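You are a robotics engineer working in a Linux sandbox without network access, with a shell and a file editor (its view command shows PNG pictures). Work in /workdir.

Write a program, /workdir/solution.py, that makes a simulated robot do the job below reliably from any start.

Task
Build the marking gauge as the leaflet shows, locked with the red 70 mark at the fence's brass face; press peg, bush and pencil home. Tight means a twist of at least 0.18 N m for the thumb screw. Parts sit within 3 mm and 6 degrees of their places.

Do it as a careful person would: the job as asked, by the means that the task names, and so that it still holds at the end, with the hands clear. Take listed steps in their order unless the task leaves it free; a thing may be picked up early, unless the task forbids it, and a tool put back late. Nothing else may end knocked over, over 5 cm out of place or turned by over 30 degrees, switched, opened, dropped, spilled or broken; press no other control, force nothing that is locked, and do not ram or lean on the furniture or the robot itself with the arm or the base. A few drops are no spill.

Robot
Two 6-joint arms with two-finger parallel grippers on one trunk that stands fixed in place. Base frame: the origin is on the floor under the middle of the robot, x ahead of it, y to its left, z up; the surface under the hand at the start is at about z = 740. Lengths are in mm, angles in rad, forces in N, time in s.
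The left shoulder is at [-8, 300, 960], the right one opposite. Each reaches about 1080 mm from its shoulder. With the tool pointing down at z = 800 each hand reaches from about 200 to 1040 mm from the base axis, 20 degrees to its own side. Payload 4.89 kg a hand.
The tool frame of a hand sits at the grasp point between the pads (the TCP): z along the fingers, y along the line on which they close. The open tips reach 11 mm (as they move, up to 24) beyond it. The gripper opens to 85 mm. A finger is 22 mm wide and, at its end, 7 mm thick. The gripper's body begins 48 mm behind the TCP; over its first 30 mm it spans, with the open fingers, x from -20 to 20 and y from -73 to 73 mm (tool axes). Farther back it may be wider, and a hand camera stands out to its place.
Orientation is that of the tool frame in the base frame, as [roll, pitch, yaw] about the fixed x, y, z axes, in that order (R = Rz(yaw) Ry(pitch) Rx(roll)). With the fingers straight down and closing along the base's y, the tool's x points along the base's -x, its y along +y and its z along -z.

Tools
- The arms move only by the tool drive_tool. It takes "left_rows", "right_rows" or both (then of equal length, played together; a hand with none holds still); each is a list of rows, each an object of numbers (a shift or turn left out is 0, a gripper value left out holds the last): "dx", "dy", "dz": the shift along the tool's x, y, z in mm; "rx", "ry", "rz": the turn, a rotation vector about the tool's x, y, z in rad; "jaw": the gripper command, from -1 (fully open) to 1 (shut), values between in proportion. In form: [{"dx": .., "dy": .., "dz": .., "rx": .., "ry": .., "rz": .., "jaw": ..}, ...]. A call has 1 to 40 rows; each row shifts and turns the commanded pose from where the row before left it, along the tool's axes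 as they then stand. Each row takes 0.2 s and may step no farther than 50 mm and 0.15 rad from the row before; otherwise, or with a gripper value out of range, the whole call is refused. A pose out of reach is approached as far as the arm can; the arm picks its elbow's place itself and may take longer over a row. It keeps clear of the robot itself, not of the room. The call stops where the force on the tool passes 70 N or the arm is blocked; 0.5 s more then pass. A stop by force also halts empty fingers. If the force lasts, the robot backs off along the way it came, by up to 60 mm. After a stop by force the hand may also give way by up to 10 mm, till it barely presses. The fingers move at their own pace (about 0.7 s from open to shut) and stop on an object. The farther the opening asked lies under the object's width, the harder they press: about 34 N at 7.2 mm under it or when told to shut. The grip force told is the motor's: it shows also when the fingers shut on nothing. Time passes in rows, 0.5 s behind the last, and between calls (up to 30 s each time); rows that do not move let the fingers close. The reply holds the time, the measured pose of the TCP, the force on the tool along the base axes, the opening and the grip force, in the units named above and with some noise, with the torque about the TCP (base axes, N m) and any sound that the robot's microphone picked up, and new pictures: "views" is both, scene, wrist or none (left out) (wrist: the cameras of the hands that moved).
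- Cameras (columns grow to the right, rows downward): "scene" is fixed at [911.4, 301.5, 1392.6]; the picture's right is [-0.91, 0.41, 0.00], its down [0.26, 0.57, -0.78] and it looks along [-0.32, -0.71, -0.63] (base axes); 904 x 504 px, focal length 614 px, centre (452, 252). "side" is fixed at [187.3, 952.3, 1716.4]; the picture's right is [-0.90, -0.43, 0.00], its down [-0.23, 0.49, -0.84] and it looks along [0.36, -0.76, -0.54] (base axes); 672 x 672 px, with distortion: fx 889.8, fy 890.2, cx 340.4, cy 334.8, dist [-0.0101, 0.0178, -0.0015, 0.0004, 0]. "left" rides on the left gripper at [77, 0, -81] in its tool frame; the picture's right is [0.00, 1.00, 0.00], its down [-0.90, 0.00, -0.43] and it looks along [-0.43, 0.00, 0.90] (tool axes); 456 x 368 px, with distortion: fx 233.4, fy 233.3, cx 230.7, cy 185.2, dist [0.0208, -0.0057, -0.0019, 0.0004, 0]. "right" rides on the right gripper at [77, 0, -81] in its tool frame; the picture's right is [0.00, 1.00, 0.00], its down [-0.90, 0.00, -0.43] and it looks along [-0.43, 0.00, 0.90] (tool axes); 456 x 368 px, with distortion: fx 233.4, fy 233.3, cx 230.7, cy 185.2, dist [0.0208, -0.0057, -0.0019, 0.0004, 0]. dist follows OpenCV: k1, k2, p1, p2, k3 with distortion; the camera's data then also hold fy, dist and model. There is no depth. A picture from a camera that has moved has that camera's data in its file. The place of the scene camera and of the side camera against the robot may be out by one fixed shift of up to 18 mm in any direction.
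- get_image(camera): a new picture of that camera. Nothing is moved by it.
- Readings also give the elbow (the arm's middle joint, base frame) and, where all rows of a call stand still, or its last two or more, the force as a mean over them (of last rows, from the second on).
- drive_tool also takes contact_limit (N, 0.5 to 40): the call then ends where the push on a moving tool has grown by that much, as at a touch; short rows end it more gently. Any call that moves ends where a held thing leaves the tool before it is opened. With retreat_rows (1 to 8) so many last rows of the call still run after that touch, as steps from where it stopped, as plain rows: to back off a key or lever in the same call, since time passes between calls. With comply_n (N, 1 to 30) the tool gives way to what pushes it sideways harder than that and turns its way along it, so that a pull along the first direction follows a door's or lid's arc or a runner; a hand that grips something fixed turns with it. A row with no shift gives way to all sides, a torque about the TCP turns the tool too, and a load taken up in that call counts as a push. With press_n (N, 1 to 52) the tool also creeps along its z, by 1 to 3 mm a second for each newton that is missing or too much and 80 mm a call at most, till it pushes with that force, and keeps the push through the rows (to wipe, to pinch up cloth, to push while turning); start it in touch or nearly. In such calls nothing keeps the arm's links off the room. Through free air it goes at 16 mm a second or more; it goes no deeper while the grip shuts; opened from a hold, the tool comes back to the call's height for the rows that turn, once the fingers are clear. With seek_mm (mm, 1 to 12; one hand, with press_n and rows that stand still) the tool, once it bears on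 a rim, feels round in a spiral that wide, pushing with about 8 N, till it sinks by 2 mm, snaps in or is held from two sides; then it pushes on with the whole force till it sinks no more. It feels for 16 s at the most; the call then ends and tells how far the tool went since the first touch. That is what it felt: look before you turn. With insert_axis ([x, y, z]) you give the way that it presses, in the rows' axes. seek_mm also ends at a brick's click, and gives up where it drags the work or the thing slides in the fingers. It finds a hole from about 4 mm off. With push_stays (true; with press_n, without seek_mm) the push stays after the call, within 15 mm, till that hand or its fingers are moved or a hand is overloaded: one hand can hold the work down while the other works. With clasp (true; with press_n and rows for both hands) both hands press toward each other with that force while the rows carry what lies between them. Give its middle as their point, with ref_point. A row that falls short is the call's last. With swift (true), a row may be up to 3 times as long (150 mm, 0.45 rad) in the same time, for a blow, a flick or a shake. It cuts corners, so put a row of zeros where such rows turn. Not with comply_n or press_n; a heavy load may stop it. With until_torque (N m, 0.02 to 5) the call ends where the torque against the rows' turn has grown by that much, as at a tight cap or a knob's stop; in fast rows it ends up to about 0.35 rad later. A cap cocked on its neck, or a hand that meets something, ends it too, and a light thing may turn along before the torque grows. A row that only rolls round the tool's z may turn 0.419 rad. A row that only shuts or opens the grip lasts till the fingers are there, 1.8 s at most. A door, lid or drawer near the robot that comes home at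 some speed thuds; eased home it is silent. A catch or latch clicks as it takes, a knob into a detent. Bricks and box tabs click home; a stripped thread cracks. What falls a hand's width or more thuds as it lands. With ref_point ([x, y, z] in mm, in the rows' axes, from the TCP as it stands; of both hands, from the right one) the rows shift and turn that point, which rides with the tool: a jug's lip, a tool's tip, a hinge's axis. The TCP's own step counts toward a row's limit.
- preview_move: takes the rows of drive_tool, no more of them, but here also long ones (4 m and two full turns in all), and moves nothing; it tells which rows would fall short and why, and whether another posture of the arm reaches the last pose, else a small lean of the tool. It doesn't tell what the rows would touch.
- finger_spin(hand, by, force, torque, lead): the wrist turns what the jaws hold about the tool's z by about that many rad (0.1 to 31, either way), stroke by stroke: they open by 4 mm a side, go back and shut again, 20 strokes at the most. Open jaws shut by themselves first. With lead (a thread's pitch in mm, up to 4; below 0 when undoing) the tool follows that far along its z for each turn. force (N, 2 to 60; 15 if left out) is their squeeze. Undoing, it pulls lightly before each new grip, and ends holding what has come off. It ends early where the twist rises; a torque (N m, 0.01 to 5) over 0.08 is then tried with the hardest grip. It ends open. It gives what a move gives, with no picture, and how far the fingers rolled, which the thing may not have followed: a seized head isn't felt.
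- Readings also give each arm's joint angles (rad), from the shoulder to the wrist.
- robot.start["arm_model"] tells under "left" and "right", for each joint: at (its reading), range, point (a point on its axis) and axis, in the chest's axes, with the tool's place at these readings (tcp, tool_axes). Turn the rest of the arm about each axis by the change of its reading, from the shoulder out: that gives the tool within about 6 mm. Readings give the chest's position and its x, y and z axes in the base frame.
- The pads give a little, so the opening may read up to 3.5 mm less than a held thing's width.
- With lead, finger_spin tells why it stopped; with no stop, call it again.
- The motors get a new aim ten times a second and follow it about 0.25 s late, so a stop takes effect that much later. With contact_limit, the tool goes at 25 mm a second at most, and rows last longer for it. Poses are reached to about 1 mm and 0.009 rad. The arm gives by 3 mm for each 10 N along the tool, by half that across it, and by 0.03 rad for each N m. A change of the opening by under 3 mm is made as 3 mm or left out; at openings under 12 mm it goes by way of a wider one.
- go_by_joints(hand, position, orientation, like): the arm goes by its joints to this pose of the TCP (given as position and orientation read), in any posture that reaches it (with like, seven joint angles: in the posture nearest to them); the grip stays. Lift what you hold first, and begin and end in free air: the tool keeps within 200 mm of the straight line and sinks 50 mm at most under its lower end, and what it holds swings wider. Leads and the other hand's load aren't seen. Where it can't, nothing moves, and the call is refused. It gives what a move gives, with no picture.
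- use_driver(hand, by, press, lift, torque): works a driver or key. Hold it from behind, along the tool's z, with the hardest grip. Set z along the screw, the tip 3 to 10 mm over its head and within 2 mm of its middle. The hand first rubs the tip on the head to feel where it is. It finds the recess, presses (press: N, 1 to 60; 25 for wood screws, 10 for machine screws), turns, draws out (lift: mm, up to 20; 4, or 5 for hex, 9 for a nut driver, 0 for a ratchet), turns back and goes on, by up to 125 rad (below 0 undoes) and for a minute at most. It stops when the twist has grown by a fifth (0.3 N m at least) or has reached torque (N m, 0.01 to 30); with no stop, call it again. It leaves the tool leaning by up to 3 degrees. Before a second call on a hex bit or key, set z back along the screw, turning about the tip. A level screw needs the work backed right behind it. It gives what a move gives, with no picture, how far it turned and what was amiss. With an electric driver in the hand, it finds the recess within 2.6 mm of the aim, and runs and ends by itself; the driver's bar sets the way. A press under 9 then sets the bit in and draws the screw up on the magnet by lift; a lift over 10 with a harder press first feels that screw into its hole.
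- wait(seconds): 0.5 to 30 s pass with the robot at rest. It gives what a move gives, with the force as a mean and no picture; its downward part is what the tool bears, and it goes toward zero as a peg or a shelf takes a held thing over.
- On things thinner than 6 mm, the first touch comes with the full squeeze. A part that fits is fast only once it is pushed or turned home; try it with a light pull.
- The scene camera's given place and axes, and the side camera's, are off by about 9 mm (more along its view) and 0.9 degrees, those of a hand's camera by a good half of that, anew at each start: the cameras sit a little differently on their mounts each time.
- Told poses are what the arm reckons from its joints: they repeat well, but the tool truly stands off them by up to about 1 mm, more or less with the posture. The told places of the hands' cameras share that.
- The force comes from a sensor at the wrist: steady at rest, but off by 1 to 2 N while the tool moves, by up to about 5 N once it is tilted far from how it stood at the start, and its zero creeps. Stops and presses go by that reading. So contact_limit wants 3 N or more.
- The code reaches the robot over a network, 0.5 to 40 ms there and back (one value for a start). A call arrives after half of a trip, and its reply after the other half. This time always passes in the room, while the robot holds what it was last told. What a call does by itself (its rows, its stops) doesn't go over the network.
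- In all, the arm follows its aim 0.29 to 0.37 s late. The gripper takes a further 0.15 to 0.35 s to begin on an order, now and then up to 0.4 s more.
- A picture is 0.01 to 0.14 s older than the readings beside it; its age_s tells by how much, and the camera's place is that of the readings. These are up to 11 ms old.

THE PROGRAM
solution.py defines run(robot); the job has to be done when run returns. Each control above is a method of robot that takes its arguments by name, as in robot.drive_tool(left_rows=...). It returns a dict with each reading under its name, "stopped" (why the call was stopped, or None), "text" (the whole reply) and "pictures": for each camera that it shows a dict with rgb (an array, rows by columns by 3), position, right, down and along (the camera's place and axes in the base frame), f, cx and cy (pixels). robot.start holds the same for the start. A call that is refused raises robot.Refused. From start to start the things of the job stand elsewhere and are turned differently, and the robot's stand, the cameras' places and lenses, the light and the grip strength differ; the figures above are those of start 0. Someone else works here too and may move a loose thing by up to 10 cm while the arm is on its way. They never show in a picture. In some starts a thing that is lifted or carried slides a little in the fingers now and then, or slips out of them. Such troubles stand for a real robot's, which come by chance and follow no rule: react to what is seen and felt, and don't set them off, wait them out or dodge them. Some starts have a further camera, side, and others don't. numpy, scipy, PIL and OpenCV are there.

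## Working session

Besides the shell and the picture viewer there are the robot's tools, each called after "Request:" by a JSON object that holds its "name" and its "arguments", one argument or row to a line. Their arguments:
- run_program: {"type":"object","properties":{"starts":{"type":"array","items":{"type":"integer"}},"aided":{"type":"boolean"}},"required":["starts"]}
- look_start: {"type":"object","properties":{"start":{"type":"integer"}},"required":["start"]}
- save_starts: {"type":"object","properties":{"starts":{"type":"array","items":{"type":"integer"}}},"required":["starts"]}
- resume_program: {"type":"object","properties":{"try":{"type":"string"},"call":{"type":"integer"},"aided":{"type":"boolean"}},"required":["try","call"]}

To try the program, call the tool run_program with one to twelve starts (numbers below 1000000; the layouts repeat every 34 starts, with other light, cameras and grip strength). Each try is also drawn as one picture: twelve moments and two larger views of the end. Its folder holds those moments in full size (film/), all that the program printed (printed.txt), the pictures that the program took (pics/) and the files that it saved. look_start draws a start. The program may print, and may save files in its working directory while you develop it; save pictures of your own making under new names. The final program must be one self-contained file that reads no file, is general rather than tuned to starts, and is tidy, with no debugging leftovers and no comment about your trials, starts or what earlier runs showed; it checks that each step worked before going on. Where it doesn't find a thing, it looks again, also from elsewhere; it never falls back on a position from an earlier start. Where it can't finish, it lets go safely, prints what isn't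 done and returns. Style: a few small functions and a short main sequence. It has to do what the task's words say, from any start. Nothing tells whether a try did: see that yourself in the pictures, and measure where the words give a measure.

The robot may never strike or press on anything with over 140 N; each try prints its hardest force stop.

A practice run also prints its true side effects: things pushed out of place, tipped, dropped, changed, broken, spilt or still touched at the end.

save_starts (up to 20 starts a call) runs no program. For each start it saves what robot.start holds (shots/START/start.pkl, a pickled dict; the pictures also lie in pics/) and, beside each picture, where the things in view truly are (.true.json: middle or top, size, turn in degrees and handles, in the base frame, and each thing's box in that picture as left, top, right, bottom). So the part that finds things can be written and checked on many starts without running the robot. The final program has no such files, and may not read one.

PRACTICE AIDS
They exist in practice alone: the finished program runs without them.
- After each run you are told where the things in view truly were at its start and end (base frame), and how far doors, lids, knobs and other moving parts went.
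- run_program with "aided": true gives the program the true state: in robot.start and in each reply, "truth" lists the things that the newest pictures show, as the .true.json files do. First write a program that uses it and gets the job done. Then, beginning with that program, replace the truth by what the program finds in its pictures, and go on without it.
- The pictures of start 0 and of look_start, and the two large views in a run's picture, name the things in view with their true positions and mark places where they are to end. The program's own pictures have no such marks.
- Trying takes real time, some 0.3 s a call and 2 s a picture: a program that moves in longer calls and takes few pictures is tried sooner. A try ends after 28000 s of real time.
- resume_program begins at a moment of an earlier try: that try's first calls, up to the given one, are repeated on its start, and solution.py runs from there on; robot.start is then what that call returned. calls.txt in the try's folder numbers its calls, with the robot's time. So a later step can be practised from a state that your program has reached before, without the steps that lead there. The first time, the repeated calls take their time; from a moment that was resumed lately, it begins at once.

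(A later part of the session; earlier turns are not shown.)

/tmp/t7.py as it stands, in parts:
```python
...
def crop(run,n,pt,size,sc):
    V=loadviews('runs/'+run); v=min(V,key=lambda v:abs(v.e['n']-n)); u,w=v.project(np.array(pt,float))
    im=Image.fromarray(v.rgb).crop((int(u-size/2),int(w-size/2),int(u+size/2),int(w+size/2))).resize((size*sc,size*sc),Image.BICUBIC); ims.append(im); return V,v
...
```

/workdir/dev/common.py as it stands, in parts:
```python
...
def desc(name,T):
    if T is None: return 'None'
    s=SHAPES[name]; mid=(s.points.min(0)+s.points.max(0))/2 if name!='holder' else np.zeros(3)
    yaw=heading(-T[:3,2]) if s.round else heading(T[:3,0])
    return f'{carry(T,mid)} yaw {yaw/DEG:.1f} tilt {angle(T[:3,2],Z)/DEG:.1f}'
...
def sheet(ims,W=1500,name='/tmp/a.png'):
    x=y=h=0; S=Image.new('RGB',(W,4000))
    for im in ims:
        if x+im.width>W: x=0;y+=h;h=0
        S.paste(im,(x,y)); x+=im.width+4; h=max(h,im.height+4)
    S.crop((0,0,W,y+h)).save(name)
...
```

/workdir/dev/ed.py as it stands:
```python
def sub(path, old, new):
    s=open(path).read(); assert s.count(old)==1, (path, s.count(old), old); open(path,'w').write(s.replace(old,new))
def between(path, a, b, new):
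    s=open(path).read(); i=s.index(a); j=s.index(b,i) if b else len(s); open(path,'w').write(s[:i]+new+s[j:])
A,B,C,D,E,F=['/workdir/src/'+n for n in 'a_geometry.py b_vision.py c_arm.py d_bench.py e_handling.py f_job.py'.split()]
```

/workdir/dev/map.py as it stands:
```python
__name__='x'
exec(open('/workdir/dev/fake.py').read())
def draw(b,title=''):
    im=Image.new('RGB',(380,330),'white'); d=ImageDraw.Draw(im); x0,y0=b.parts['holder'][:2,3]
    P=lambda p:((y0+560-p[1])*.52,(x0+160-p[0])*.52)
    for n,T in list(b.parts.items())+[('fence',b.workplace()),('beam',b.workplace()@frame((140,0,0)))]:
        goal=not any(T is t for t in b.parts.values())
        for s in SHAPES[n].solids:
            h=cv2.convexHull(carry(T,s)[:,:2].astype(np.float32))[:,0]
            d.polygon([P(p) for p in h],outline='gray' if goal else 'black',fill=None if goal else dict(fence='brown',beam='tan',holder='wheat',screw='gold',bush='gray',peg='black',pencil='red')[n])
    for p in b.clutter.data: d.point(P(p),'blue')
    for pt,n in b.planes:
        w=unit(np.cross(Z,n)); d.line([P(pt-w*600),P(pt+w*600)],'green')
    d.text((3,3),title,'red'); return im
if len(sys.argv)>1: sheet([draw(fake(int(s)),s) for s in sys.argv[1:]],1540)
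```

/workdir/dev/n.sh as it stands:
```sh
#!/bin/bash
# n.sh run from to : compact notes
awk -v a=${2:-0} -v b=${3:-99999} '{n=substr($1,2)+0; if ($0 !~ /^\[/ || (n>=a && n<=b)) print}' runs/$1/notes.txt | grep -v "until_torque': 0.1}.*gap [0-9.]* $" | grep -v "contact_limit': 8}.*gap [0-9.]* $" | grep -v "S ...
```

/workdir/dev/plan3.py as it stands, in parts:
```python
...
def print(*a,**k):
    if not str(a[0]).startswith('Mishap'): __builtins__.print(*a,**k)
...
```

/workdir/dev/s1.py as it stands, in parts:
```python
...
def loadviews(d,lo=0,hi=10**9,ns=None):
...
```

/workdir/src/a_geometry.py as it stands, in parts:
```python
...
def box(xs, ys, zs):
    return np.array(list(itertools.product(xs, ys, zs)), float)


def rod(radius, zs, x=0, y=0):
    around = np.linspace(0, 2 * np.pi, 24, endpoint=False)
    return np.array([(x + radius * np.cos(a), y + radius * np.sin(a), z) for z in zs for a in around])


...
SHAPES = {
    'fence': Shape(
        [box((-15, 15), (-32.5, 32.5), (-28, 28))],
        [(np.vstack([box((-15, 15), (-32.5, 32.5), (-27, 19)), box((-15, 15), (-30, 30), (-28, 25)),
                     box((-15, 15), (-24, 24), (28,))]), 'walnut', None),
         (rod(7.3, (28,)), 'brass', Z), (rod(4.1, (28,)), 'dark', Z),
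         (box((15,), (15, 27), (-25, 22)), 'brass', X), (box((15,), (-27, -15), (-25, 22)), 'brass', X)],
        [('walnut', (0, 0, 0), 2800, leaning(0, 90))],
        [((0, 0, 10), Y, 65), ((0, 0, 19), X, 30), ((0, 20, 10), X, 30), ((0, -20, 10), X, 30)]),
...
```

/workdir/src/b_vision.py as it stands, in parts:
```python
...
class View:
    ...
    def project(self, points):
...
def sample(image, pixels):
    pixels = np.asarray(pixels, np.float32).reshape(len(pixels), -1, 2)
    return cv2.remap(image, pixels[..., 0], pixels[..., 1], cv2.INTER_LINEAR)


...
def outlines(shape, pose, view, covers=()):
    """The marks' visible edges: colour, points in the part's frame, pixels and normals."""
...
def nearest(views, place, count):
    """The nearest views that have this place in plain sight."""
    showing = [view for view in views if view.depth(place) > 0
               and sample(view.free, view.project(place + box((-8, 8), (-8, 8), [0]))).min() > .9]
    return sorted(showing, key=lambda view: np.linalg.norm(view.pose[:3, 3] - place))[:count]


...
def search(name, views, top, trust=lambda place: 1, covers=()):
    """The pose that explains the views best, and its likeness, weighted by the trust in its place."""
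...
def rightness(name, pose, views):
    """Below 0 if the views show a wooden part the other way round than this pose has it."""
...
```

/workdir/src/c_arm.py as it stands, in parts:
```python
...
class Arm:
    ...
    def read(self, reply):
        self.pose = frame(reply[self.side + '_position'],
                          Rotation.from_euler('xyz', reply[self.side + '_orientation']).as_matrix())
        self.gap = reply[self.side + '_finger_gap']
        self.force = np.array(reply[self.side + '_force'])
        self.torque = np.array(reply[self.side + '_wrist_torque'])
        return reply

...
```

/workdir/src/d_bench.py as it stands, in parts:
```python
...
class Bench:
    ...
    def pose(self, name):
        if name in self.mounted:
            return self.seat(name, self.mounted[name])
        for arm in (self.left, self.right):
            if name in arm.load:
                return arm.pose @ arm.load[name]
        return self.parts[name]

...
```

View /tmp/a.png

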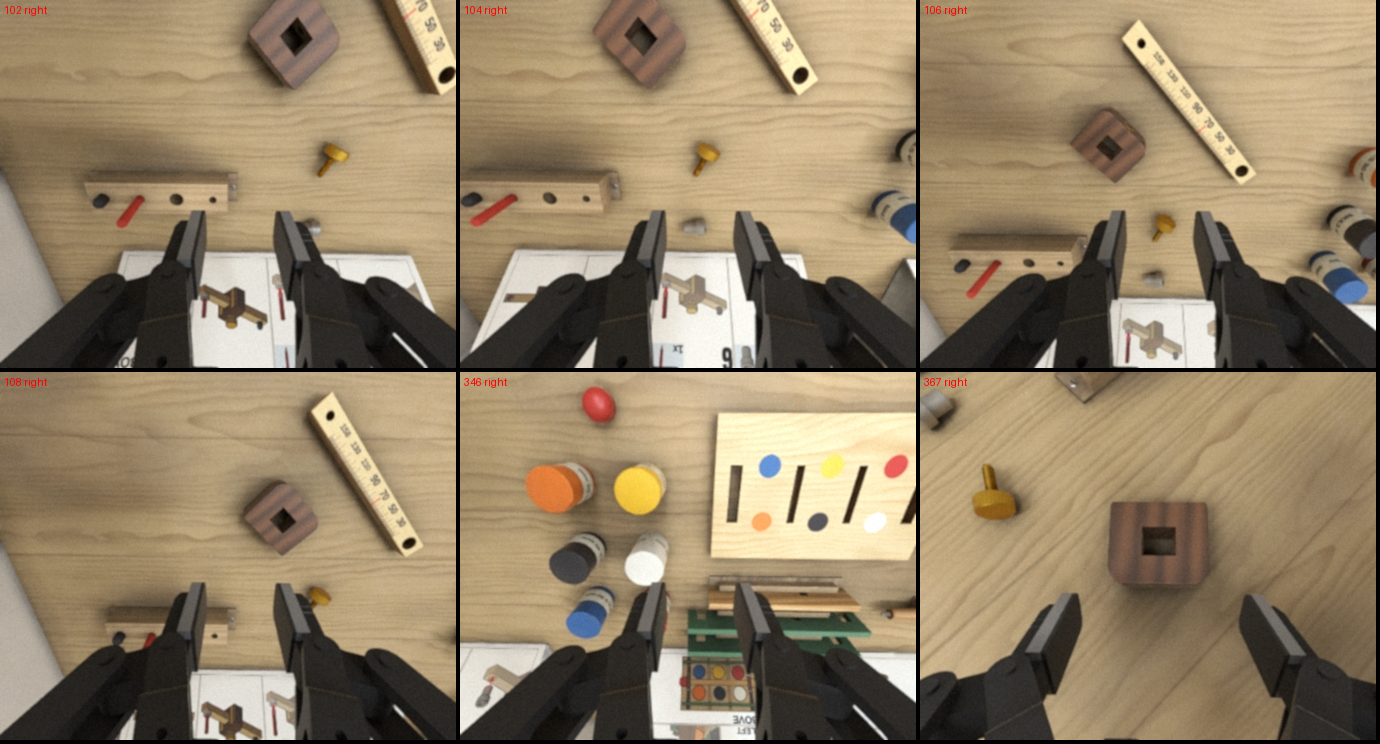

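```bash
cd /workdir; for s in 149 152 155; do echo == $s; W=170 dev/n.sh 043_start$s 57 | grep -v "get_image" | head -60; done
```

```text
== 149
[57] found fence [ 683.8 -345.8 768.4] yaw -41.2 tilt 0 [0.85]
[57] TRUE fence [683, -345, 768] -41 0
[57] found beam [ 694.1 -185.6 749.9] yaw -100.1 tilt 0 [0.95]
[57] TRUE beam [694, -186, 749] -100 0
[57] found screw [ 799.1 -416.8 753.4] yaw -59.4 tilt 90 [0.95, 0.17, 0.13, 0]
[57] TRUE screw [799, -417, 753] -60 90
[57] found bush [ 817.8 -270. 750.3] yaw -62.6 tilt 80.4 [0.87, 0.47, 0, 0]
[57] TRUE bush [816, -270, 750] -63 80
[57] STEP tumble
[57] TUMBLE 5
[57] take fence hold [-6. 0. 14.6] width 65 along [ 6. -5.2 -6.1]
[60] spot right fence [ 687.7 -343.3 768.4] yaw -41.4 tilt 0 0.03 moved [3.9 2.5 0. ]
[60] TRUE fence [595, -386, 768] -42 0
[60] TROUBLE the fence is not where it was
[70] found fence [ 595.7 -386.1 768.4] yaw -41.1 tilt 0 [0.89]
[70] TRUE fence [595, -386, 768] -42 0
[70] STEP beam through the fence
[70] take beam hold [-0. 0. 17.9] width 22 along [ 0. -0. -10.]
[73] spot right beam [ 694.4 -185.4 749.9] yaw -100 tilt 0 0.94 moved [ 0.2 0.2 -0. ]
[73] TRUE beam [694, -186, 749] -100 0
[77] gripped right 22.1 of 22 [ 0.4 -0.2 0.8]
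[80] right {cl: 4} [405.4, -89.3, 767.8] F [-0.1, 0.2, 2.6] gap 22.1 stopped in row 12 (right hand): TOUCH
[82] take fence hold [ 0. 0. 14.5] width 65 along [ -0. -0. -10.]
[85] spot right fence [ 595.7 -385.9 768.4] yaw -41.3 tilt 0 0.95 moved [ 0. 0.2 -0. ]
[85] TRUE fence [595, -386, 768] -42 0
[95] gripped right 66 of 65 [-0.1 0. 0.8]
[98] right {cl: 4} [405.1, -231, 783.4] F [-0.4, 0.4, 1.1] gap 66 stopped in row 11 (right hand): TOUCH
[100] take fence hold [0. 0. 9.5] width 65 along [ 0. 0. -10.]
[103] spot right fence [ 404.9 -230.9 768.4] yaw 89.8 tilt 0 0.85 moved [-0.4 -0.9 -0. ]
[103] TRUE fence [404, -231, 768] 90 0
[108] gripped right 66 of 65 [0. 0.1 0.2]
[108] take beam hold [94.5 0. 14.5] width 22 along [-0. -7.9 -6.1]
[111] spot left beam [404.7 -88.3 749.9] yaw 89.9 tilt 0 0.95 moved [-0.5 1.7 -0. ]
[111] TRUE beam [405, -89, 749] 90 0
[114] gripped left 22.1 of 22 [-0.7 0.7 -1.5]
[116] slot [ 404.9 -230.9 768.1] seen [ 404.7 -230.1 768.1] end [ 404.9 -208.2 767.9] seen [ 405.4 -208.5 767.9]
[116] TRUE fence [404, -231, 768] 90 0
[116] TRUE beam [405, -109, 767] 90 0
[120] left {cl: 9} [405.6, -28.9, 783] F [0, 0, -1.7] gap 22.1 
[121] left {cl: 20} [404.6, -133.9, 782.6] F [-0.1, 1.1, -2.7] gap 22.1 
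[123] inserted [ 0. 0.8 -2.6] [-0.8 0.3 0.3]
[123] TRUE fence [404, -231, 768] 90 0
[123] TRUE beam [404, -230, 768] 90 0
[133] real 193.54
== 152
[57] found fence [ 609.2 -264.9 768.5] yaw 107.9 tilt 0 [0.93]
[57] TRUE fence [609, -265, 768] 108 0
[57] found beam [ 697.4 -110. 750. ] yaw 110.8 tilt 0 [0.97]
[57] TRUE beam [697, -110, 749] 111 0
[57] found screw [ 639.8 -413.8 753.5] yaw -87.2 tilt 90 [0.94, 0, 0.11, 0]
[57] TRUE screw [639, -413, 753] -87 90
[57] found bush [ 709.4 -438.9 750.3] yaw -58.7 tilt 80.4 [0.84, 0.5, 0, 0]
[57] TRUE bush [709, -438, 750] -57 80
[57] STEP tumble
[57] TUMBLE 5
[66] found beam [ 697.6 -110.3 750. ] yaw 110.9 tilt 0 [0.98]
[66] TRUE beam [697, -110, 749] 111 0
[74] found fence [ 609. -265.5 768.5] yaw -72.9 tilt 0 [0.79]
[74] TRUE fence [609, -265, 768] 108 0
[83] found beam [ 697.5 -110.3 750. ] yaw 110.8 tilt 0 [0.98]
[83] TRUE beam [697, -110, 749] 111 0
[83] STEP beam through the fence
[83] take beam hold [-0. 0. 17.9] width 22 along [ 0. 0. -10.]
[86] spot right beam [ 697.3 -109.8 750. ] yaw 110.8 tilt 0 0.94 moved [-0.2 0.5 -0. ]
[86] TRUE beam [697, -110, 749] 111 0
[97] gripped right 0 of 22 [ 0.4 -0.3 -0.1]
[99] TROUBLE the beam is not in the fingers
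[109] found beam [ 656.8 -196.4 750. ] yaw 107.6 tilt 0 [0.98]
[109] TRUE beam [656, -196, 749] 108 0
[109] take beam hold [-0. 0. 17.9] width 22 along [ 0. 0. -10.]
[112] spot right beam [ 656.5 -196.1 750. ] yaw 107.7 tilt 0 0.94 moved [-0.3 0.3 -0. ]
[112] TRUE beam [656, -196, 749] 108 0
[118] gripped right 22 of 22 [0.8 0. 0. ]
[121] right {cl: 4} [454.5, -89.5, 772] F [-0.1, -0.2, 1.5] gap 22 stopped in row 10 (right hand): TOUCH
[123] take fence hold [-0. 0. 14.5] width 65 along [ -0. -0. -10.]
[126] spot right fence [ 609. -265.2 768.5] yaw 109.7 tilt 0 0.8 moved [ 0. 0.3 -0. ]
[126] TRUE fence [609, -265, 768] 108 0
[136] gripped right 66.2 of 65 [0. 0.2 0.3]
[139] right {cl: 4} [456.1, -229.5, 782.9] F [0.2, 0.1, -0.3] gap 66.2 stopped in row 11 (right hand): TOUCH
[141] take fence hold [0. 0. 9.5] width 65 along [ 0. 0. -10.]
[144] spot right fence [ 455.5 -229.3 768.5] yaw 88.6 tilt 0 0.81 moved [ 0.2 0.7 -0. ]
[144] TRUE fence [456, -229, 768] 89 0
[148] gripped right 65.9 of 65 [ 0.2 -0.1 0.3]
[148] take beam hold [94.5 0. 14.5] width 22 along [-0. -7.9 -6.1]
[151] spot left beam [453.9 -89.8 750. ] yaw 90 tilt 0 0.95 moved [-1.4 0.2 -0. ]
[151] TRUE beam [454, -90, 749] 90 0
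[162] gripped left 22 of 22 [-0.9 1.8 1.3]
[164] slot [ 455.9 -229.3 767.4] seen [ 455.1 -229. 767.4] end [ 457.4 -206.3 767.6] seen [ 457.4 -206.6 767.5]
[164] TRUE fence [456, -229, 768] 89 0
[164] TRUE beam [460, -107, 767] 89 0
[170] left {cl: 9} [459.2, -27, 781.1] F [-0.6, 2.2, 0.4] gap 22 
[171] left {cl: 20} [456.4, -131.8, 781.4] F [1.3, 4.4, 3.6] gap 22 
[173] inserted [1.5 4.2 3.8] [-1.6 -1.3 0.1]
[173] TRUE fence [455, -229, 768] 89 0
[173] TRUE beam [455, -230, 768] 89 0
[183] real 258.96
== 155
[57] found fence [ 627.4 -226.1 769.3] yaw 78.5 tilt 0 [0.91]
[57] TRUE fence [626, -225, 768] 78 0
[57] found beam [683.7 -86.3 750.8] yaw 161.5 tilt 0 [0.97]
[57] TRUE beam [683, -85, 749] 162 0
[57] found screw [ 607. -445.5 754.3] yaw -26.8 tilt 90 [0.96, 0, 0.16, 0]
[57] TRUE screw [606, -444, 753] -27 90
[57] found bush [ 643.7 -320.3 751.1] yaw 28.9 tilt 80.4 [0.78, 0.47, 0.22, 0]
[57] TRUE bush [643, -319, 750] 30 80
[57] STEP tumble
[57] TUMBLE 5
[57] take fence hold [-6. 0. 14.6] width 65 along [ 1.6 7.8 -6.1]
[60] spot right fence [ 626.3 -227. 769.3] yaw 76.3 tilt 0 0.85 moved [-1.1 -0.9 -0. ]
[60] TRUE fence [626, -225, 768] 78 0
[64] gripped right 66.9 of 65 [-0.3 -1. -0.7]
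[67] right {cl: 4} [566.9, -239.9, 764.5] F [0.3, -1.6, 1.7] gap 66.3 stopped in row 10 (right hand): TOUCH
[78] found beam [684.3 -85.4 750.8] yaw 161.8 tilt 0 [0.98]
[78] TRUE beam [683, -85, 749] 162 0
[86] found fence [ 578.1 -251.8 756.3] yaw -80.3 tilt 90 [0.62]
[86] TRUE fence [577, -251, 755] -45 90
[104] found fence [ 578.1 -251.8 756.3] yaw -80.3 tilt 90 [0.62]
[104] TRUE fence [577, -251, 755] -45 90
[122] found fence [ 578.3 -251.8 756.3] yaw -90.8 tilt 90 [0.64]
[122] TRUE fence [577, -251, 755] -45 90
[131] found beam [684.2 -85.5 750.8] yaw 161.8 tilt 0 [0.98]
[131] TRUE beam [683, -85, 749] 162 0
[131] STEP beam through the fence
[131] take beam hold [ 0. 0. 17.9] width 22 along [ -0. -0. -10.]
[134] spot right beam [683.8 -85.3 750.8] yaw 161.7 tilt 0 0.94 moved [-0.4 0.2 -0. ]
[134] TRUE beam [683, -85, 749] 162 0
[139] gripped right 22 of 22 [-0.1 0.2 0.1]
[142] right {cl: 4} [406.5, -90.1, 768.6] F [-0.1, -0.3, -0.9] gap 22 stopped in row 12 (right hand): TOUCH
[144] take fence hold [-6. 0. 14.6] width 65 along [ 4.3 -4.3 -7.9]
[147] spot right fence [ 577.2 -250.2 756.3] yaw -78.6 tilt 90 0.8 moved [-1.1 1.6 -0. ]
[147] TRUE fence [577, -251, 755] -45 90
[151] gripped right 65.9 of 65 [-0.2 -1.4 1.8]
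[154] right {cl: 4} [406.8, -236, 783] F [0, -0.3, -1.2] gap 65.9 stopped in row 11 (right hand): TOUCH
[156] take fence hold [0. 0. 9.5] width 65 along [ 0. 0. -10.]
[159] spot right fence [ 407.4 -230. 769.3] yaw 89.8 tilt 0 0.84 moved [ 1. 0. -0.]
[159] TRUE fence [406, -230, 768] 89 0
[162] gripped right 65.9 of 65 [-0.2 0. 0. ]
[162] take beam hold [94.5 0. 14.5] width 22 along [-0. -7.9 -6.1]
[165] spot left beam [405.6 -89.3 750.8] yaw 90.3 tilt 0 0.95 moved [-0.7 0.7 -0. ]
[165] TRUE beam [405, -91, 749] 90 0
[168] gripped left 0 of 22 [-0.1 2.3 3.1]
[170] TROUBLE the beam is not in the fingers
[171] right {cl: 4} [407.1, -229.6, 779.1] F [-0.4, -0.3, -0.8] gap 65.9 stopped in row 2 (right hand): TOUCH
[183] found beam [328.8 -73.9 750.8] yaw 70.6 tilt 0 [0.96]
[183] TRUE beam [328, -74, 749] 71 0
[192] found fence [ 407.3 -230. 769.3] yaw -90.2 tilt 0 [0.88]
[192] TRUE fence [406, -229, 768] 90 0
[192] take beam hold [ 0. 0. 17.9] width 22 along [ -0. 0. -10.]
[195] spot right beam [328.8 -73. 750.8] yaw 70.7 tilt 0 0.94 moved [ 0. 1. -0.]
[195] TRUE beam [328, -74, 749] 71 0
[202] gripped right 22 of 22 [ 0.1 0. -0.2]
[205] right {cl: 4} [406.4, -90.4, 768.8] F [-0.5, -0.3, 0.2] gap 22 stopped in row 11 (right hand): TOUCH
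[207] take fence hold [0. 0. 9.5] width 65 along [ 0. -0. -10.]
[210] spot right fence [ 406.9 -229.6 769.3] yaw 90.1 tilt 0 0.85 moved [-0.5 0.4 -0. ]
[210] TRUE fence [406, -229, 768] 90 0
[216] gripped right 65.9 of 65 [-0.7 -0.3 -0.1]
[216] take beam hold [94.5 0. 14.5] width 22 along [-0. -7.9 -6.1]
```

```bash
cd /workdir; export OMP_NUM_THREADS=1; cat dev/common.py; cat > dev/t1.py <<'EOF'
__name__='x'
exec(open('/workdir/dev/s1.py').read())
def parts(shape,pose,views):
    for view in views:
        r=[]
        for colour,_,pixels,normals in outlines(shape,pose,view):
            inner=sample(view.colours[colour],pixels-normals*1.8); outer=sample(view.colours[colour],pixels+normals*1.8)
            r.append((colour,len(pixels),round(float(np.clip((inner-outer)/.5,-.3,1).mean()),2)))
        print('   ',view.e['n'],r)
def draw(shape,pose,view,sc=4):
    c=view.project(pose[:3,3]); x0,y0=(c-70).astype(int)
    im=Image.fromarray(view.rgb).crop((x0,y0,x0+140,y0+140)).resize((140*sc,140*sc),Image.BICUBIC); d=ImageDraw.Draw(im)
    for colour,_,pixels,_ in outlines(shape,pose,view):
        for p in (pixels+.5-(x0,y0))*sc: d.ellipse((*(p-1),*(p+1)),fill=(0,255,0))
    return im
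ims=[]
for run,lo,hi in (('043_start140',102,108),('043_start155',80,86)):
    V=loadviews('runs/'+run,lo,hi); top=V[0].e['top']
    p,s=search('fence',V,top); print(run,desc('fence',p),s,p[:3,2].round(2),rightness('fence',p,V))
    near=nearest(V,p[:3,3],3); parts(SHAPES['fence'],p,near); ims+=[draw(SHAPES['fence'],p,v,3) for v in near]
sheet(ims,1290)
EOF
python3 dev/t1.py
```

```text
import pickle,sys,time,glob,json
exec(''.join(open(f).read() for f in sorted(glob.glob('/workdir/src/*.py'))))
from PIL import Image,ImageDraw
np.set_printoptions(precision=1,suppress=True,linewidth=160)
def desc(name,T):
    if T is None: return 'None'
    s=SHAPES[name]; mid=(s.points.min(0)+s.points.max(0))/2 if name!='holder' else np.zeros(3)
    yaw=heading(-T[:3,2]) if s.round else heading(T[:3,0])
    return f'{carry(T,mid)} yaw {yaw/DEG:.1f} tilt {angle(T[:3,2],Z)/DEG:.1f}'
def overlay(view,rgb,items,scale=3,crop=None):
    im=Image.fromarray((255*(rgb/255.)**.75).astype(np.uint8)).resize((rgb.shape[1]*scale,rgb.shape[0]*scale),Image.BICUBIC); d=ImageDraw.Draw(im); al=[]
    for name,T in items:
        for c,_,px,n in outlines(SHAPES[name],T,view):
            for u,v in (px+.5)*scale: d.rectangle((u-.6,v-.6,u+.6,v+.6),fill=(0,255,255)); al.append((u,v))
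    if crop and al:
        al=np.array(al); c=(al.min(0)+al.max(0))/2; im=im.crop((int(c[0]-crop/2),int(c[1]-crop/2),int(c[0]+crop/2),int(c[1]+crop/2)))
    return im
def sheet(ims,W=1500,name='/tmp/a.png'):
    x=y=h=0; S=Image.new('RGB',(W,4000))
    for im in ims:
        if x+im.width>W: x=0;y+=h;h=0
        S.paste(im,(x,y)); x+=im.width+4; h=max(h,im.height+4)
    S.crop((0,0,W,y+h)).save(name)
def truth0(st):
    th={}
    for f in glob.glob(f'/workdir/shots/{st%34}/pics/*.true.json'):
        for t in json.load(open(f))['things']: th[t['name']]=t
    return {k:th[v] for k,v in dict(fence='gauge fence',beam='gauge beam',screw='thumb screw',bush='pencil bush',peg='stop peg',pencil='pencil stub').items()}
043_start140 [1037.8 -740.1  768.6] yaw 40.4 tilt 0.0 0.7759907 [-0.  0.  1.] 0
043_start155 [1069.  -119.3  756.3] yaw -127.7 tilt 90.0 0.7828707 [ 1.   0.1 -0. ] 0Traceback (most recent call last):
    fh = fp.fileno()
         ^^^^^^^^^
AttributeError: '_idat' object has no attribute 'fileno'

During handling of the above exception, another exception occurred:

Traceback (most recent call last):
  File "/workdir/dev/t1.py", line 21, in <module>
    sheet(ims,1290)
    ~~~~~^^^^^^^^^^
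  File "<string>", line 23, in sheet
ValueError: cannot write empty image
```

View /tmp/a.png

```bash
cd /workdir; export OMP_NUM_THREADS=1; sed -i "s/p,s=search('fence',V,top);/p,s=search('fence',V,top,lambda q: 500<q[0]<750 and -400<q[1]<-150);/" dev/t1.py; python3 dev/t1.py
```

```text
043_start140 [ 625.1 -302.3  755.6] yaw -18.1 tilt 90.0 0.57131654 [ 0.7 -0.7  0. ] 0.4677783574778588
    104 [('walnut', 68, 0.7)]
    102 [('walnut', 69, 0.19)]
    106 [('walnut', 75, 0.88)]
043_start155 [ 578.1 -251.8  756.3] yaw -80.3 tilt 90.0 0.6154524 [-0.7  0.7 -0. ] 0.9571078261317306
    80 [('walnut', 82, 0.24)]
    82 [('walnut', 82, 0.85)]
    84 [('walnut', 70, 1.0), ('brass', 12, 0.59), ('dark', 12, 0.25)]
```

View /tmp/a.png

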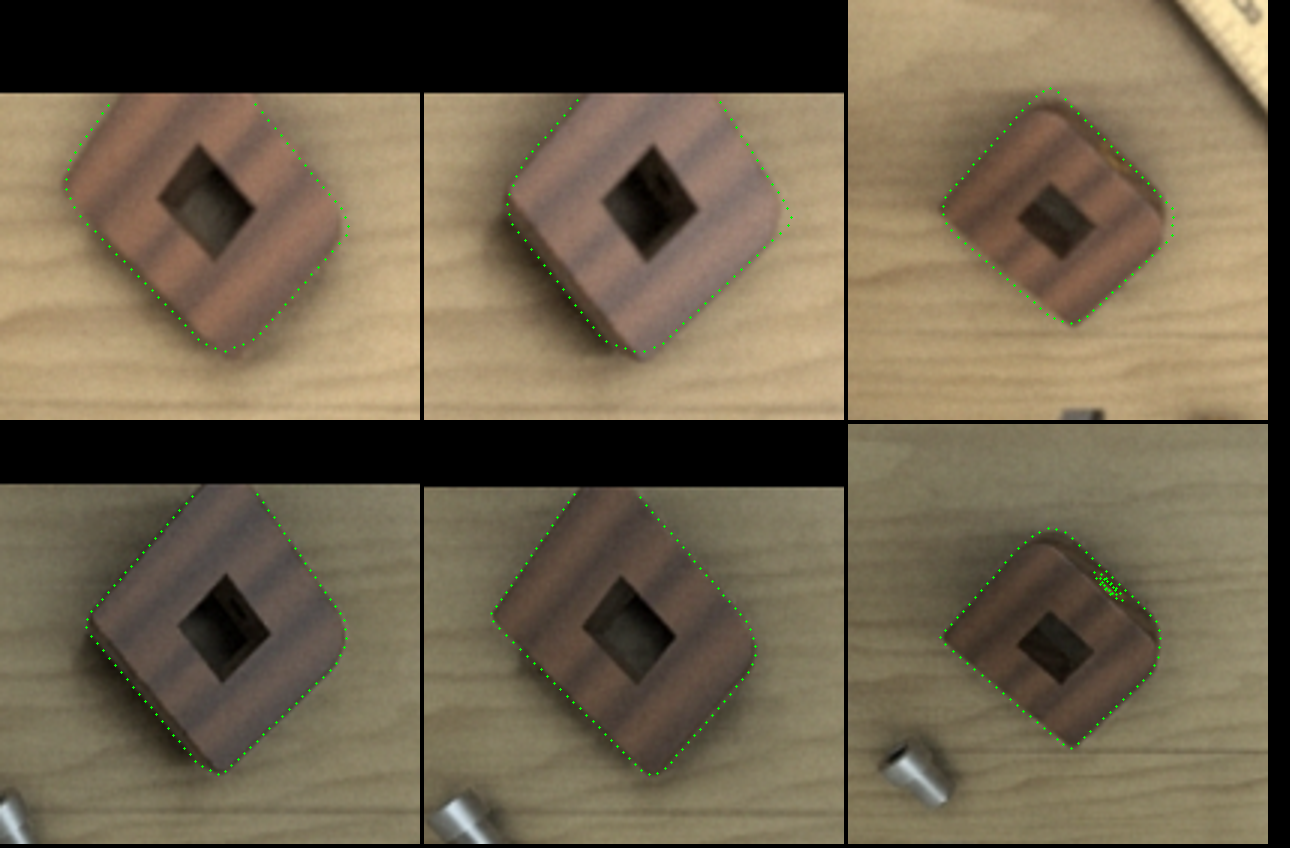

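```bash
cd /workdir; export OMP_NUM_THREADS=1; python3 - <<'EOF'
exec(open('dev/ed.py').read())
sub(A,"""         (rod(7.3, (28,)), 'brass', Z), (rod(4.1, (28,)), 'dark', Z),
""","""         (rod(7.3, (28,)), 'brass', Z), (rod(4.1, (28,)), 'dark', Z),
         (box((-15,), (-11.3, 11.3), (-10.6, 9)), 'dark', -X / 4),
""")
EOF
python3 - <<'EOF'
s=open('/workdir/dev/t1.py').read()
s=s.replace("(('043_start140',102,108),('043_start155',80,86))","(('043_start140',102,108),('043_start140',147,153),('043_start140',237,243),('043_start155',80,86))")
open('/workdir/dev/t1.py','w').write(s)
EOF
python3 dev/t1.py; grep -n "found fence" runs/042_start108/notes.txt | head
```

```text
043_start140 [ 625.4 -302.   755.6] yaw 13.3 tilt 90.0 0.7365275 [ 0.7 -0.7  0. ] 0.46760963747761836
    104 [('walnut', 70, 0.73), ('dark', 35, 0.98)]
    102 [('walnut', 69, 0.19), ('dark', 36, 0.98)]
    106 [('walnut', 75, 0.87), ('dark', 26, 0.99)]
043_start140 [ 625.4 -301.9  755.6] yaw -35.2 tilt 90.0 0.73131585 [ 0.7 -0.7  0. ] 0.4674163894665757
    149 [('walnut', 70, 0.74), ('dark', 36, 0.99)]
    147 [('walnut', 69, 0.16), ('dark', 35, 1.0)]
    151 [('walnut', 75, 0.84), ('dark', 26, 0.98)]
043_start140 [ 625.6 -301.9  755.6] yaw -31.5 tilt 90.0 0.7422093 [ 0.7 -0.7  0. ] 0.4678464920927962
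    239 [('walnut', 70, 0.76), ('dark', 35, 0.98)]
    237 [('walnut', 69, 0.19), ('dark', 35, 1.0)]
    241 [('walnut', 75, 0.86), ('dark', 26, 0.99)]
043_start155 [ 578.7 -252.2  756.3] yaw -110.6 tilt 90.0 0.74806356 [ 0.7 -0.7  0. ] 0.9568827553702399
    80 [('walnut', 82, 0.16), ('dark', 32, 1.0)]
    82 [('walnut', 81, 0.82), ('dark', 32, 1.0)]
    84 [('walnut', 70, 0.91), ('dark', 24, 1.0)]
2:[57 t82] found fence [ 782.2 -563.5  769.1] yaw -82.2 tilt 0.0 [0.94]
34:[112 t176] found fence [ 454.9 -474.4  769.1] yaw 50.4 tilt 0.0 [0.21]
36:[130 t192] found fence [764.8  92.6 769.1] yaw 140.9 tilt 0.0 [0.34]
38:[148 t210] found fence [764.4  92.5 769.1] yaw 142.6 tilt 0.0 [0.3]
41:[157 t222] found fence [ 443.4 -479.7  769.1] yaw 138.3 tilt 0.0 [0.21]
43:[175 t239] found fence [764.7  92.2 769.1] yaw -38.8 tilt 0.0 [0.34]
45:[193 t257] found fence [733.3 173.5 769.1] yaw -30.6 tilt 0.0 [0.34]
48:[202 t268] found fence [ 731.3 -453.5  769.1] yaw -1.0 tilt 0.0 [0.3]
50:[220 t285] found fence [765.   92.8 769.1] yaw -39.0 tilt 0.0 [0.35]
52:[238 t303] found fence [745.5 167.2 769.1] yaw 1.5 tilt 0.0 [0.31]
```

View /tmp/a.png

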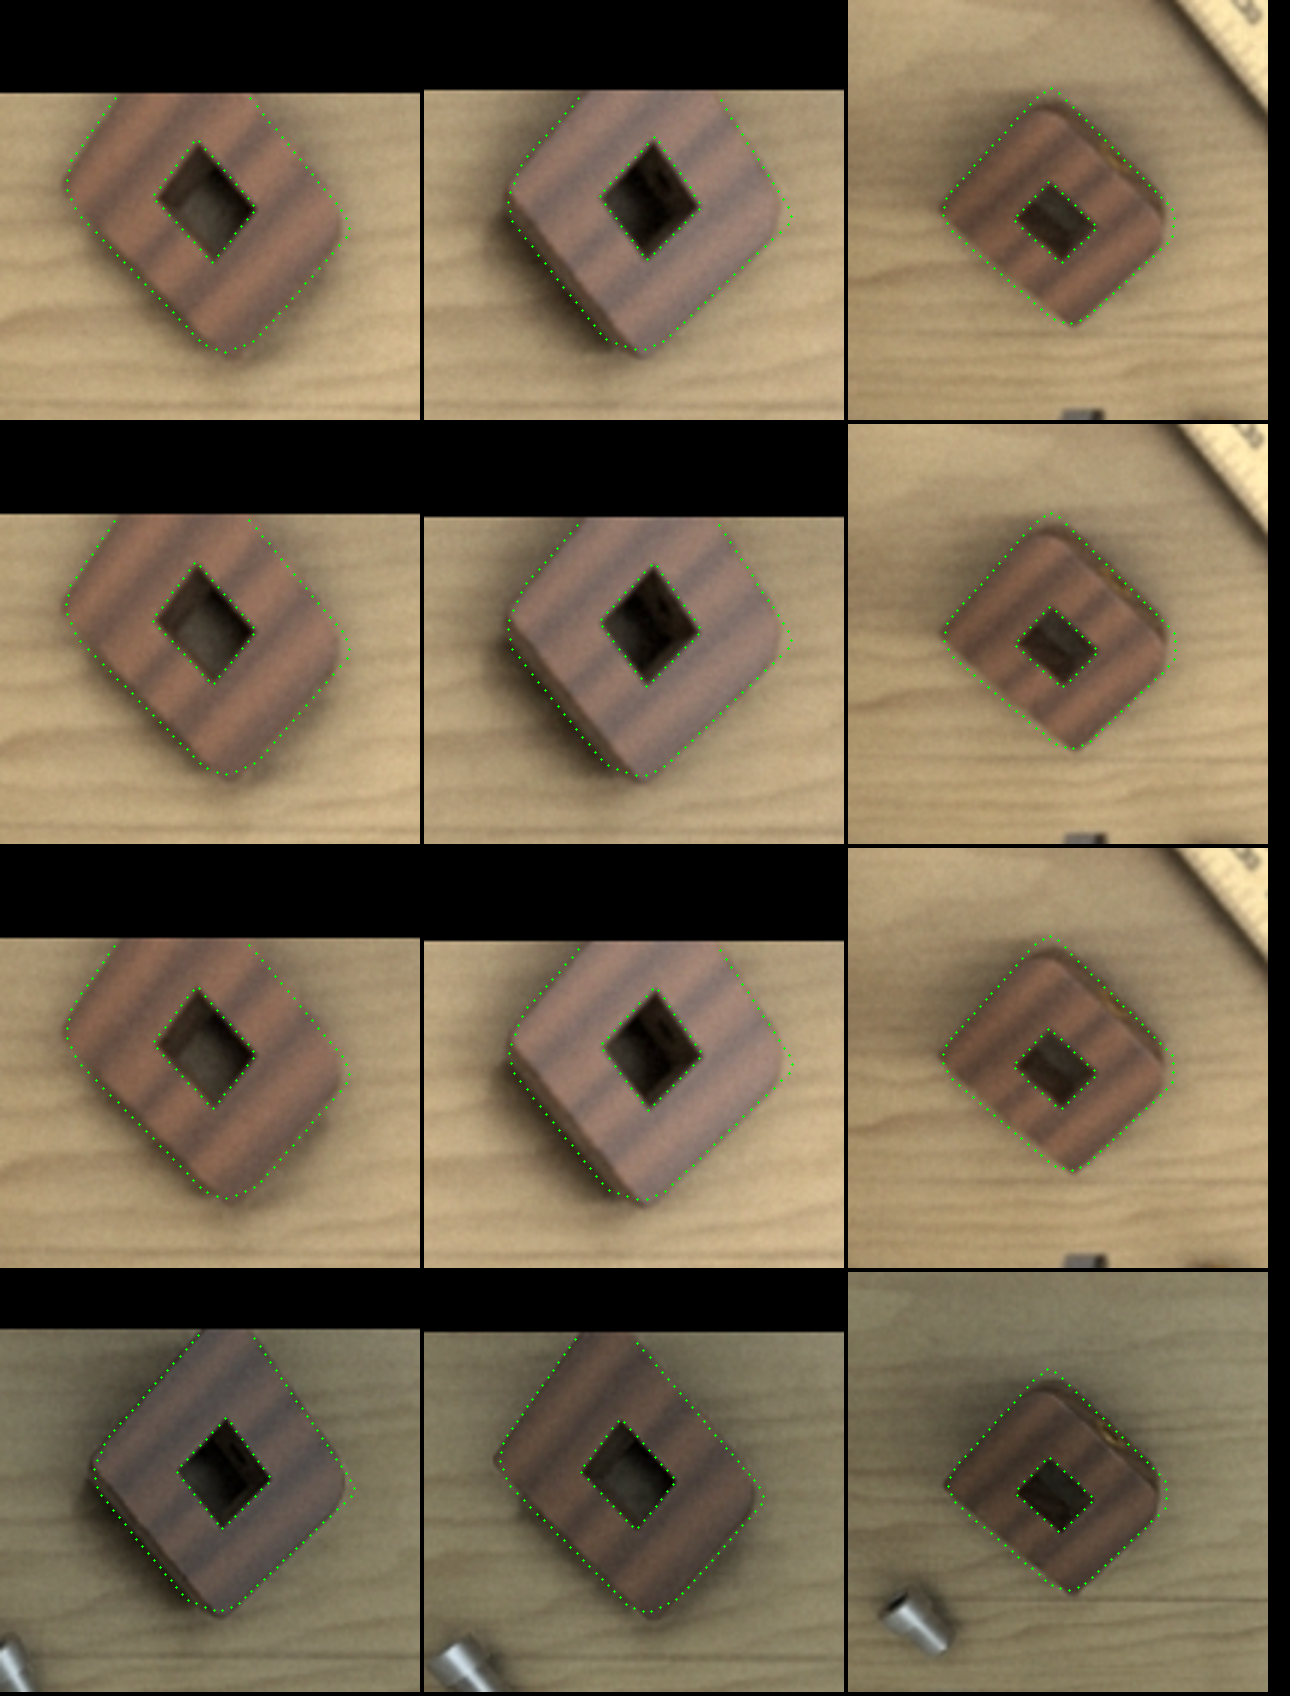

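```bash
cd /workdir; export OMP_NUM_THREADS=1; python3 - <<'EOF'
exec(open('dev/ed.py').read())
sub(A,"(rod(7.3, (28,)), 'brass', Z), (rod(4.1, (28,)), 'dark', Z),","(rod(7.3, (28,)), 'brass', Z * .6), (rod(4.1, (28,)), 'dark', Z * .6),")
EOF
cat > dev/t2.py <<'EOF'
__name__='x'
exec(open('/workdir/dev/s1.py').read())
for run,lo,hi,at,zz in (('043_start140',102,364,(625,-301),(-.7,.7)),('043_start155',80,122,(577,-251),(-.7,.7)),('042_start108',104,260,None,None)):
    A=loadviews('runs/'+run,lo,hi); top=A[0].e['top']
    if at is None: at=A[3].e['truth']['gauge fence']['centre'][:2]; print(A[3].e['truth']['gauge fence'])
    for i in range(0,len(A),9):
        V=A[i:i+9]
        if not nearest(V,np.r_[at,top+15],1): continue
        p,s=search('fence',V,top,lambda q: np.hypot(*(q[:2]-at))<100)
        if p is None: print(run,V[0].e['n'],None); continue
        print(run,V[0].e['n'],p[:3,3],round(float(s),2),p[:3,2].round(2),round(rightness('fence',p,V),2))
EOF
python3 dev/t2.py
```

```text
043_start140 102 [ 624.8 -301.3  755.6] 0.77 [-0.7  0.7 -0. ] 0.88
043_start140 120 [ 625.2 -301.1  755.6] 0.73 [-0.7  0.7 -0. ] 0.99
043_start140 138 [ 624.9 -301.2  755.6] 0.76 [-0.7  0.7 -0. ] 0.61
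043_start140 157 [ 624.7 -301.8  755.6] 0.75 [-0.7  0.7 -0. ] 1.02
043_start140 175 [ 624.9 -300.8  755.6] 0.81 [-0.7  0.7  0. ] 0.51
043_start140 194 [ 624.9 -301.3  755.6] 0.85 [-0.7  0.7 -0. ] 1.09
043_start140 212 [ 625.1 -300.6  755.6] 0.79 [-0.7  0.7 -0. ] 0.78
043_start140 230 [ 624.9 -301.1  755.6] 0.76 [-0.7  0.7 -0. ] 0.61
043_start140 249 [ 624.9 -301.1  755.6] 0.8 [-0.7  0.7 -0. ] 1.25
043_start140 267 [ 625.  -301.1  755.6] 0.76 [-0.7  0.7  0. ] 0.28
043_start140 286 [ 624.5 -301.4  755.6] 0.91 [-0.7  0.7 -0. ] 1.08
043_start140 304 [ 625.  -300.7  755.6] 0.77 [-0.7  0.7 -0. ] 0.93
043_start140 322 [ 624.1 -300.6  755.6] 0.92 [-0.7  0.7  0. ] 0.62
043_start140 358 [ 625.3 -303.1  755.6] 0.81 [ 0.8 -0.7  0. ] 0.21
043_start155 80 [ 578.  -251.5  756.3] 0.78 [-0.7  0.7 -0. ] 1.39
043_start155 98 [ 578.1 -251.3  756.3] 0.83 [-0.7  0.7 -0. ] 1.42
043_start155 116 [ 576.5 -251.2  756.3] 0.93 [-0.7  0.8 -0. ] 0.29
{'name': 'gauge fence', 'centre': [451.0, -480.0, 755.0], 'size': [30.0, 66.0, 56.0], 'yaw': 49.0, 'tilt': 90, 'foot_top_z': [740.0, 770.0]}
042_start108 106 [ 451.8 -480.2  756.1] 0.91 [ 0.7  0.8 -0. ] -1.33
042_start108 124 [ 451.5 -480.   756.1] 0.92 [ 0.7  0.8 -0. ] -1.89
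042_start108 142 [ 451.5 -480.4  756.1] 0.91 [ 0.7  0.8 -0. ] -2.39
042_start108 161 [ 451.5 -480.1  756.1] 0.91 [ 0.7  0.8 -0. ] -1.89
042_start108 179 [ 451.8 -480.1  756.1] 0.9 [ 0.7  0.8 -0. ] -1.07
042_start108 198 [ 451.7 -480.1  756.1] 0.93 [ 0.7  0.8 -0. ] -2.06
042_start108 216 [ 451.6 -479.8  756.1] 0.93 [ 0.7  0.8 -0. ] -1.81
042_start108 234 [ 451.7 -480.1  756.1] 0.91 [ 0.7  0.8 -0. ] -1.74
042_start108 253 [ 451.4 -480.4  756.1] 0.91 [ 0.7  0.8 -0. ] -0.73
```

```bash
cd /workdir; W=250 dev/n.sh 043_start140 72 101; sed -n 84,96p runs/043_start140/calls.txt | cut -c1-200; ls runs/043_start140 runs/043_start140/film
```

```text
[72] take beam hold [ 0. -0. 17.9] width 22 along [ -0. -0. -10.]
[75] spot right beam [ 629.4 -421.5 750.1] yaw -29.7 tilt 0 0.95 moved [ 0.8 -0.5 -0. ]
[75] TRUE beam [630, -421, 749] -30 0
[86] gripped right 22 of 22 [ 0. -0.5 -0.8]
[89] right {cl: 4} [572.2, -189.2, 774.9] F [-1.2, 0.8, -2.5] gap 22 
[100] found beam [ 591.4 -209.5 750.1] yaw 42.5 tilt 0 [0.98]
[100] TRUE beam [592, -209, 749] 43 0
84 137.0 s drive_tool
85 138.0 s drive_tool
86 139.2 s drive_tool
87 140.4 s drive_tool
88 147.7 s drive_tool
89 150.7 s drive_tool
90 152.1 s drive_tool
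91 153.7 s drive_tool
92 154.8 s drive_tool
93 158.0 s drive_tool
94 158.0 s get_image
95 159.4 s drive_tool
96 159.5 s get_image
runs/043_start140:
calls.txt
film
film.png
log.pkl
notes.txt
pics
printed.txt
solution.py
step0.state
step1.state
step2.state

runs/043_start140/film:
00_0s.png
01_24s.png
02_50s.png
03_74s.png
04_108s.png
05_140s.png
06_179s.png
07_226s.png
08_281s.png
09_352s.png
10_438s.png
11_542s.png
```

```bash
cd /workdir; cat dev/fake.py; cat dev/plan4.py; cat dev/plan3.py
```

```text
exec(open('/workdir/dev/common.py').read())
def note(*a): print(*a)
class R: pass
def alltruth(st):
    th={}
    for f in glob.glob(f'/workdir/shots/{st%34}/pics/*.true.json'):
        for t in json.load(open(f))['things']: th[t['name']]=t
    return th
def truepose(name,t):
    s=SHAPES[name]; mid=(s.points.min(0)+s.points.max(0))/2
    if s.round: T=frame(turn=Z*(t['yaw']+180)*DEG)@frame(turn=Y*t['tilt']*DEG)
    else: T=frame(turn=Z*t['yaw']*DEG)
    return shifted(T,np.array(t['centre'])-carry(T,mid))
FOOT={3:(74,86,6),8:(102,50,-4.4),11:(102,40,-4),26:(122,40,.8),29:(122,190,1.3),5:(110,40,1.8),23:(108,70,-2.5),31:(122,40,-1.8),0:(108,100,3.3),21:(122,40,-6.7)}
def fake(st):
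    r=R(); r.start=pickle.load(open(f'/workdir/shots/{st}/start.pkl','rb'))
    b=Bench(r); t=truth0(st); x,y,_=t['peg']['centre']; b.top=740.
    h=b.parts['holder']=frame((x,y,776))
    for n in ('peg','pencil'): b.parts[n]=h@frame(Y*HOLES[n])
    for n in ('fence','beam','screw','bush'): b.parts[n]=truepose(n,t[n])
    fx,fy,sl=FOOT.get(st,(100,190,0)); way=unit(np.array([sl,100,0.]))
    b.planes=[(np.array([x,y-141,740.]),Y),(np.array([x+fx,y+fy,740.]),np.cross(Z,way)*np.sin(b.LEAFLET_LEAN)+Z*np.cos(b.LEAFLET_LEAN))]
    b.clutter=cKDTree(np.vstack([rod(21,[0],x+dx,y+dy) for dx in (-135,-57,21) for dy in (505,583)]+[rod(14,[0],x-205,y+543)])[:,:2])
    b.left.pose=b.left.aim=down((450,300,1050)); b.right.pose=b.right.aim=down((x-190,y+80,930))
    return b
# audit: least room on the chosen ways
__name__='x'
exec(open('/workdir/dev/plan.py').read())
_go=Bench.go; _mv=Arm.move
def go(self,arm,target):
    start=arm.aim
    def move(a,*st,step=45):
        P=[start]
        for s in st: P+=a.line(P[-1],s,3,.03)
        r=np.array([self.room(a,p) for p in P]); i=r.argmin()
        d=[np.linalg.norm((P[i]-e)[:3,3]) for e in (start,target)]
        if r[i]<3 and r[i]<min(r[0],r[-1])+3 and min(d)>5: LOG.append(f'<{list(a.load)} ends {r[0]:.1f} {r[-1]:.1f} min {r[i]:.1f} at {d[0]:.0f}/{d[1]:.0f}>')
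        if a.load and a.side=='right':
            z=max(carry(p@h,SHAPES[n].points)[:,2].min()-self.top for p in P for n,h in a.load.items())
            if z>55: LOG.append(f'{list(a.load)[0]}^{z:.0f}')
        _mv(a,*st,step=step)
    Arm.move=move
    try: _go(self,arm,target)
    finally: Arm.move=_mv
Bench.go=go
_n=note
def note(*a):
    if a[0]=='TROUBLE': _n(*a)
for st in (map(int,sys.argv[1:]) if sys.argv[1:] else range(34)): sim(st)
# random layouts
__name__='x'
ARGS=__import__('sys').argv[1:]; __import__('sys').argv[1:]=[]
exec(open('/workdir/dev/plan.py').read())
exec(open('/workdir/dev/map.py').read().split("exec(open('/workdir/dev/fake.py').read())")[1].split('if len(sys.argv)')[0])
def rand(seed):
    g=np.random.default_rng(seed); b=fake(int(g.integers(34))); x,y=b.parts['holder'][:2,3]
    for n in ('fence','beam','screw','bush'): del b.parts[n]
    for n in ('beam','fence','screw','bush'):
        while True:
            p=np.array([x+g.uniform(-250,70),y+g.uniform(-70,420),0]); T=resting(n,frame(p,Z*g.uniform(0,6.3))@SHAPES[n].seeds[0][3][0],740.)
            sk=carry(T,SHAPES[n].skin)
            if p[0]>510 and sk[:,0].max()<x+100 and sk[:,1].min()>y-110 and b.space(np.c_[sk,np.zeros(len(sk))],('bench',))>1.5: break
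        b.parts[n]=T
    return b
Bench.recover=lambda s,n:s.lost.discard(n)
def print(*a,**k):
    if not str(a[0]).startswith('Mishap'): __builtins__.print(*a,**k)
bad=[]
for seed in (range(int(ARGS[0]),int(ARGS[1])) if len(ARGS)==2 else map(int,ARGS[1:])):
    b=rand(seed); im=draw(b,str(seed)); b.robot.Refused=Trouble; LOG.clear(); t0=time.time()
    b.right.pose=b.right.aim=down((b.parts['holder'][0,3]-100,-380,1000))
    ok=all(attempt(b,tidy,step,times=3) for _,step in STEPS[1:])
    if len(ARGS)>2 or not ok or any('TROUBLE' in l for l in LOG): print(seed,'ok' if ok else 'FAIL',' '.join(LOG)[:330],f'cpu {time.time()-t0:.0f}',flush=True)
    if not ok: bad.append(im); sheet(bad,1540)
print('done',len(bad))
```

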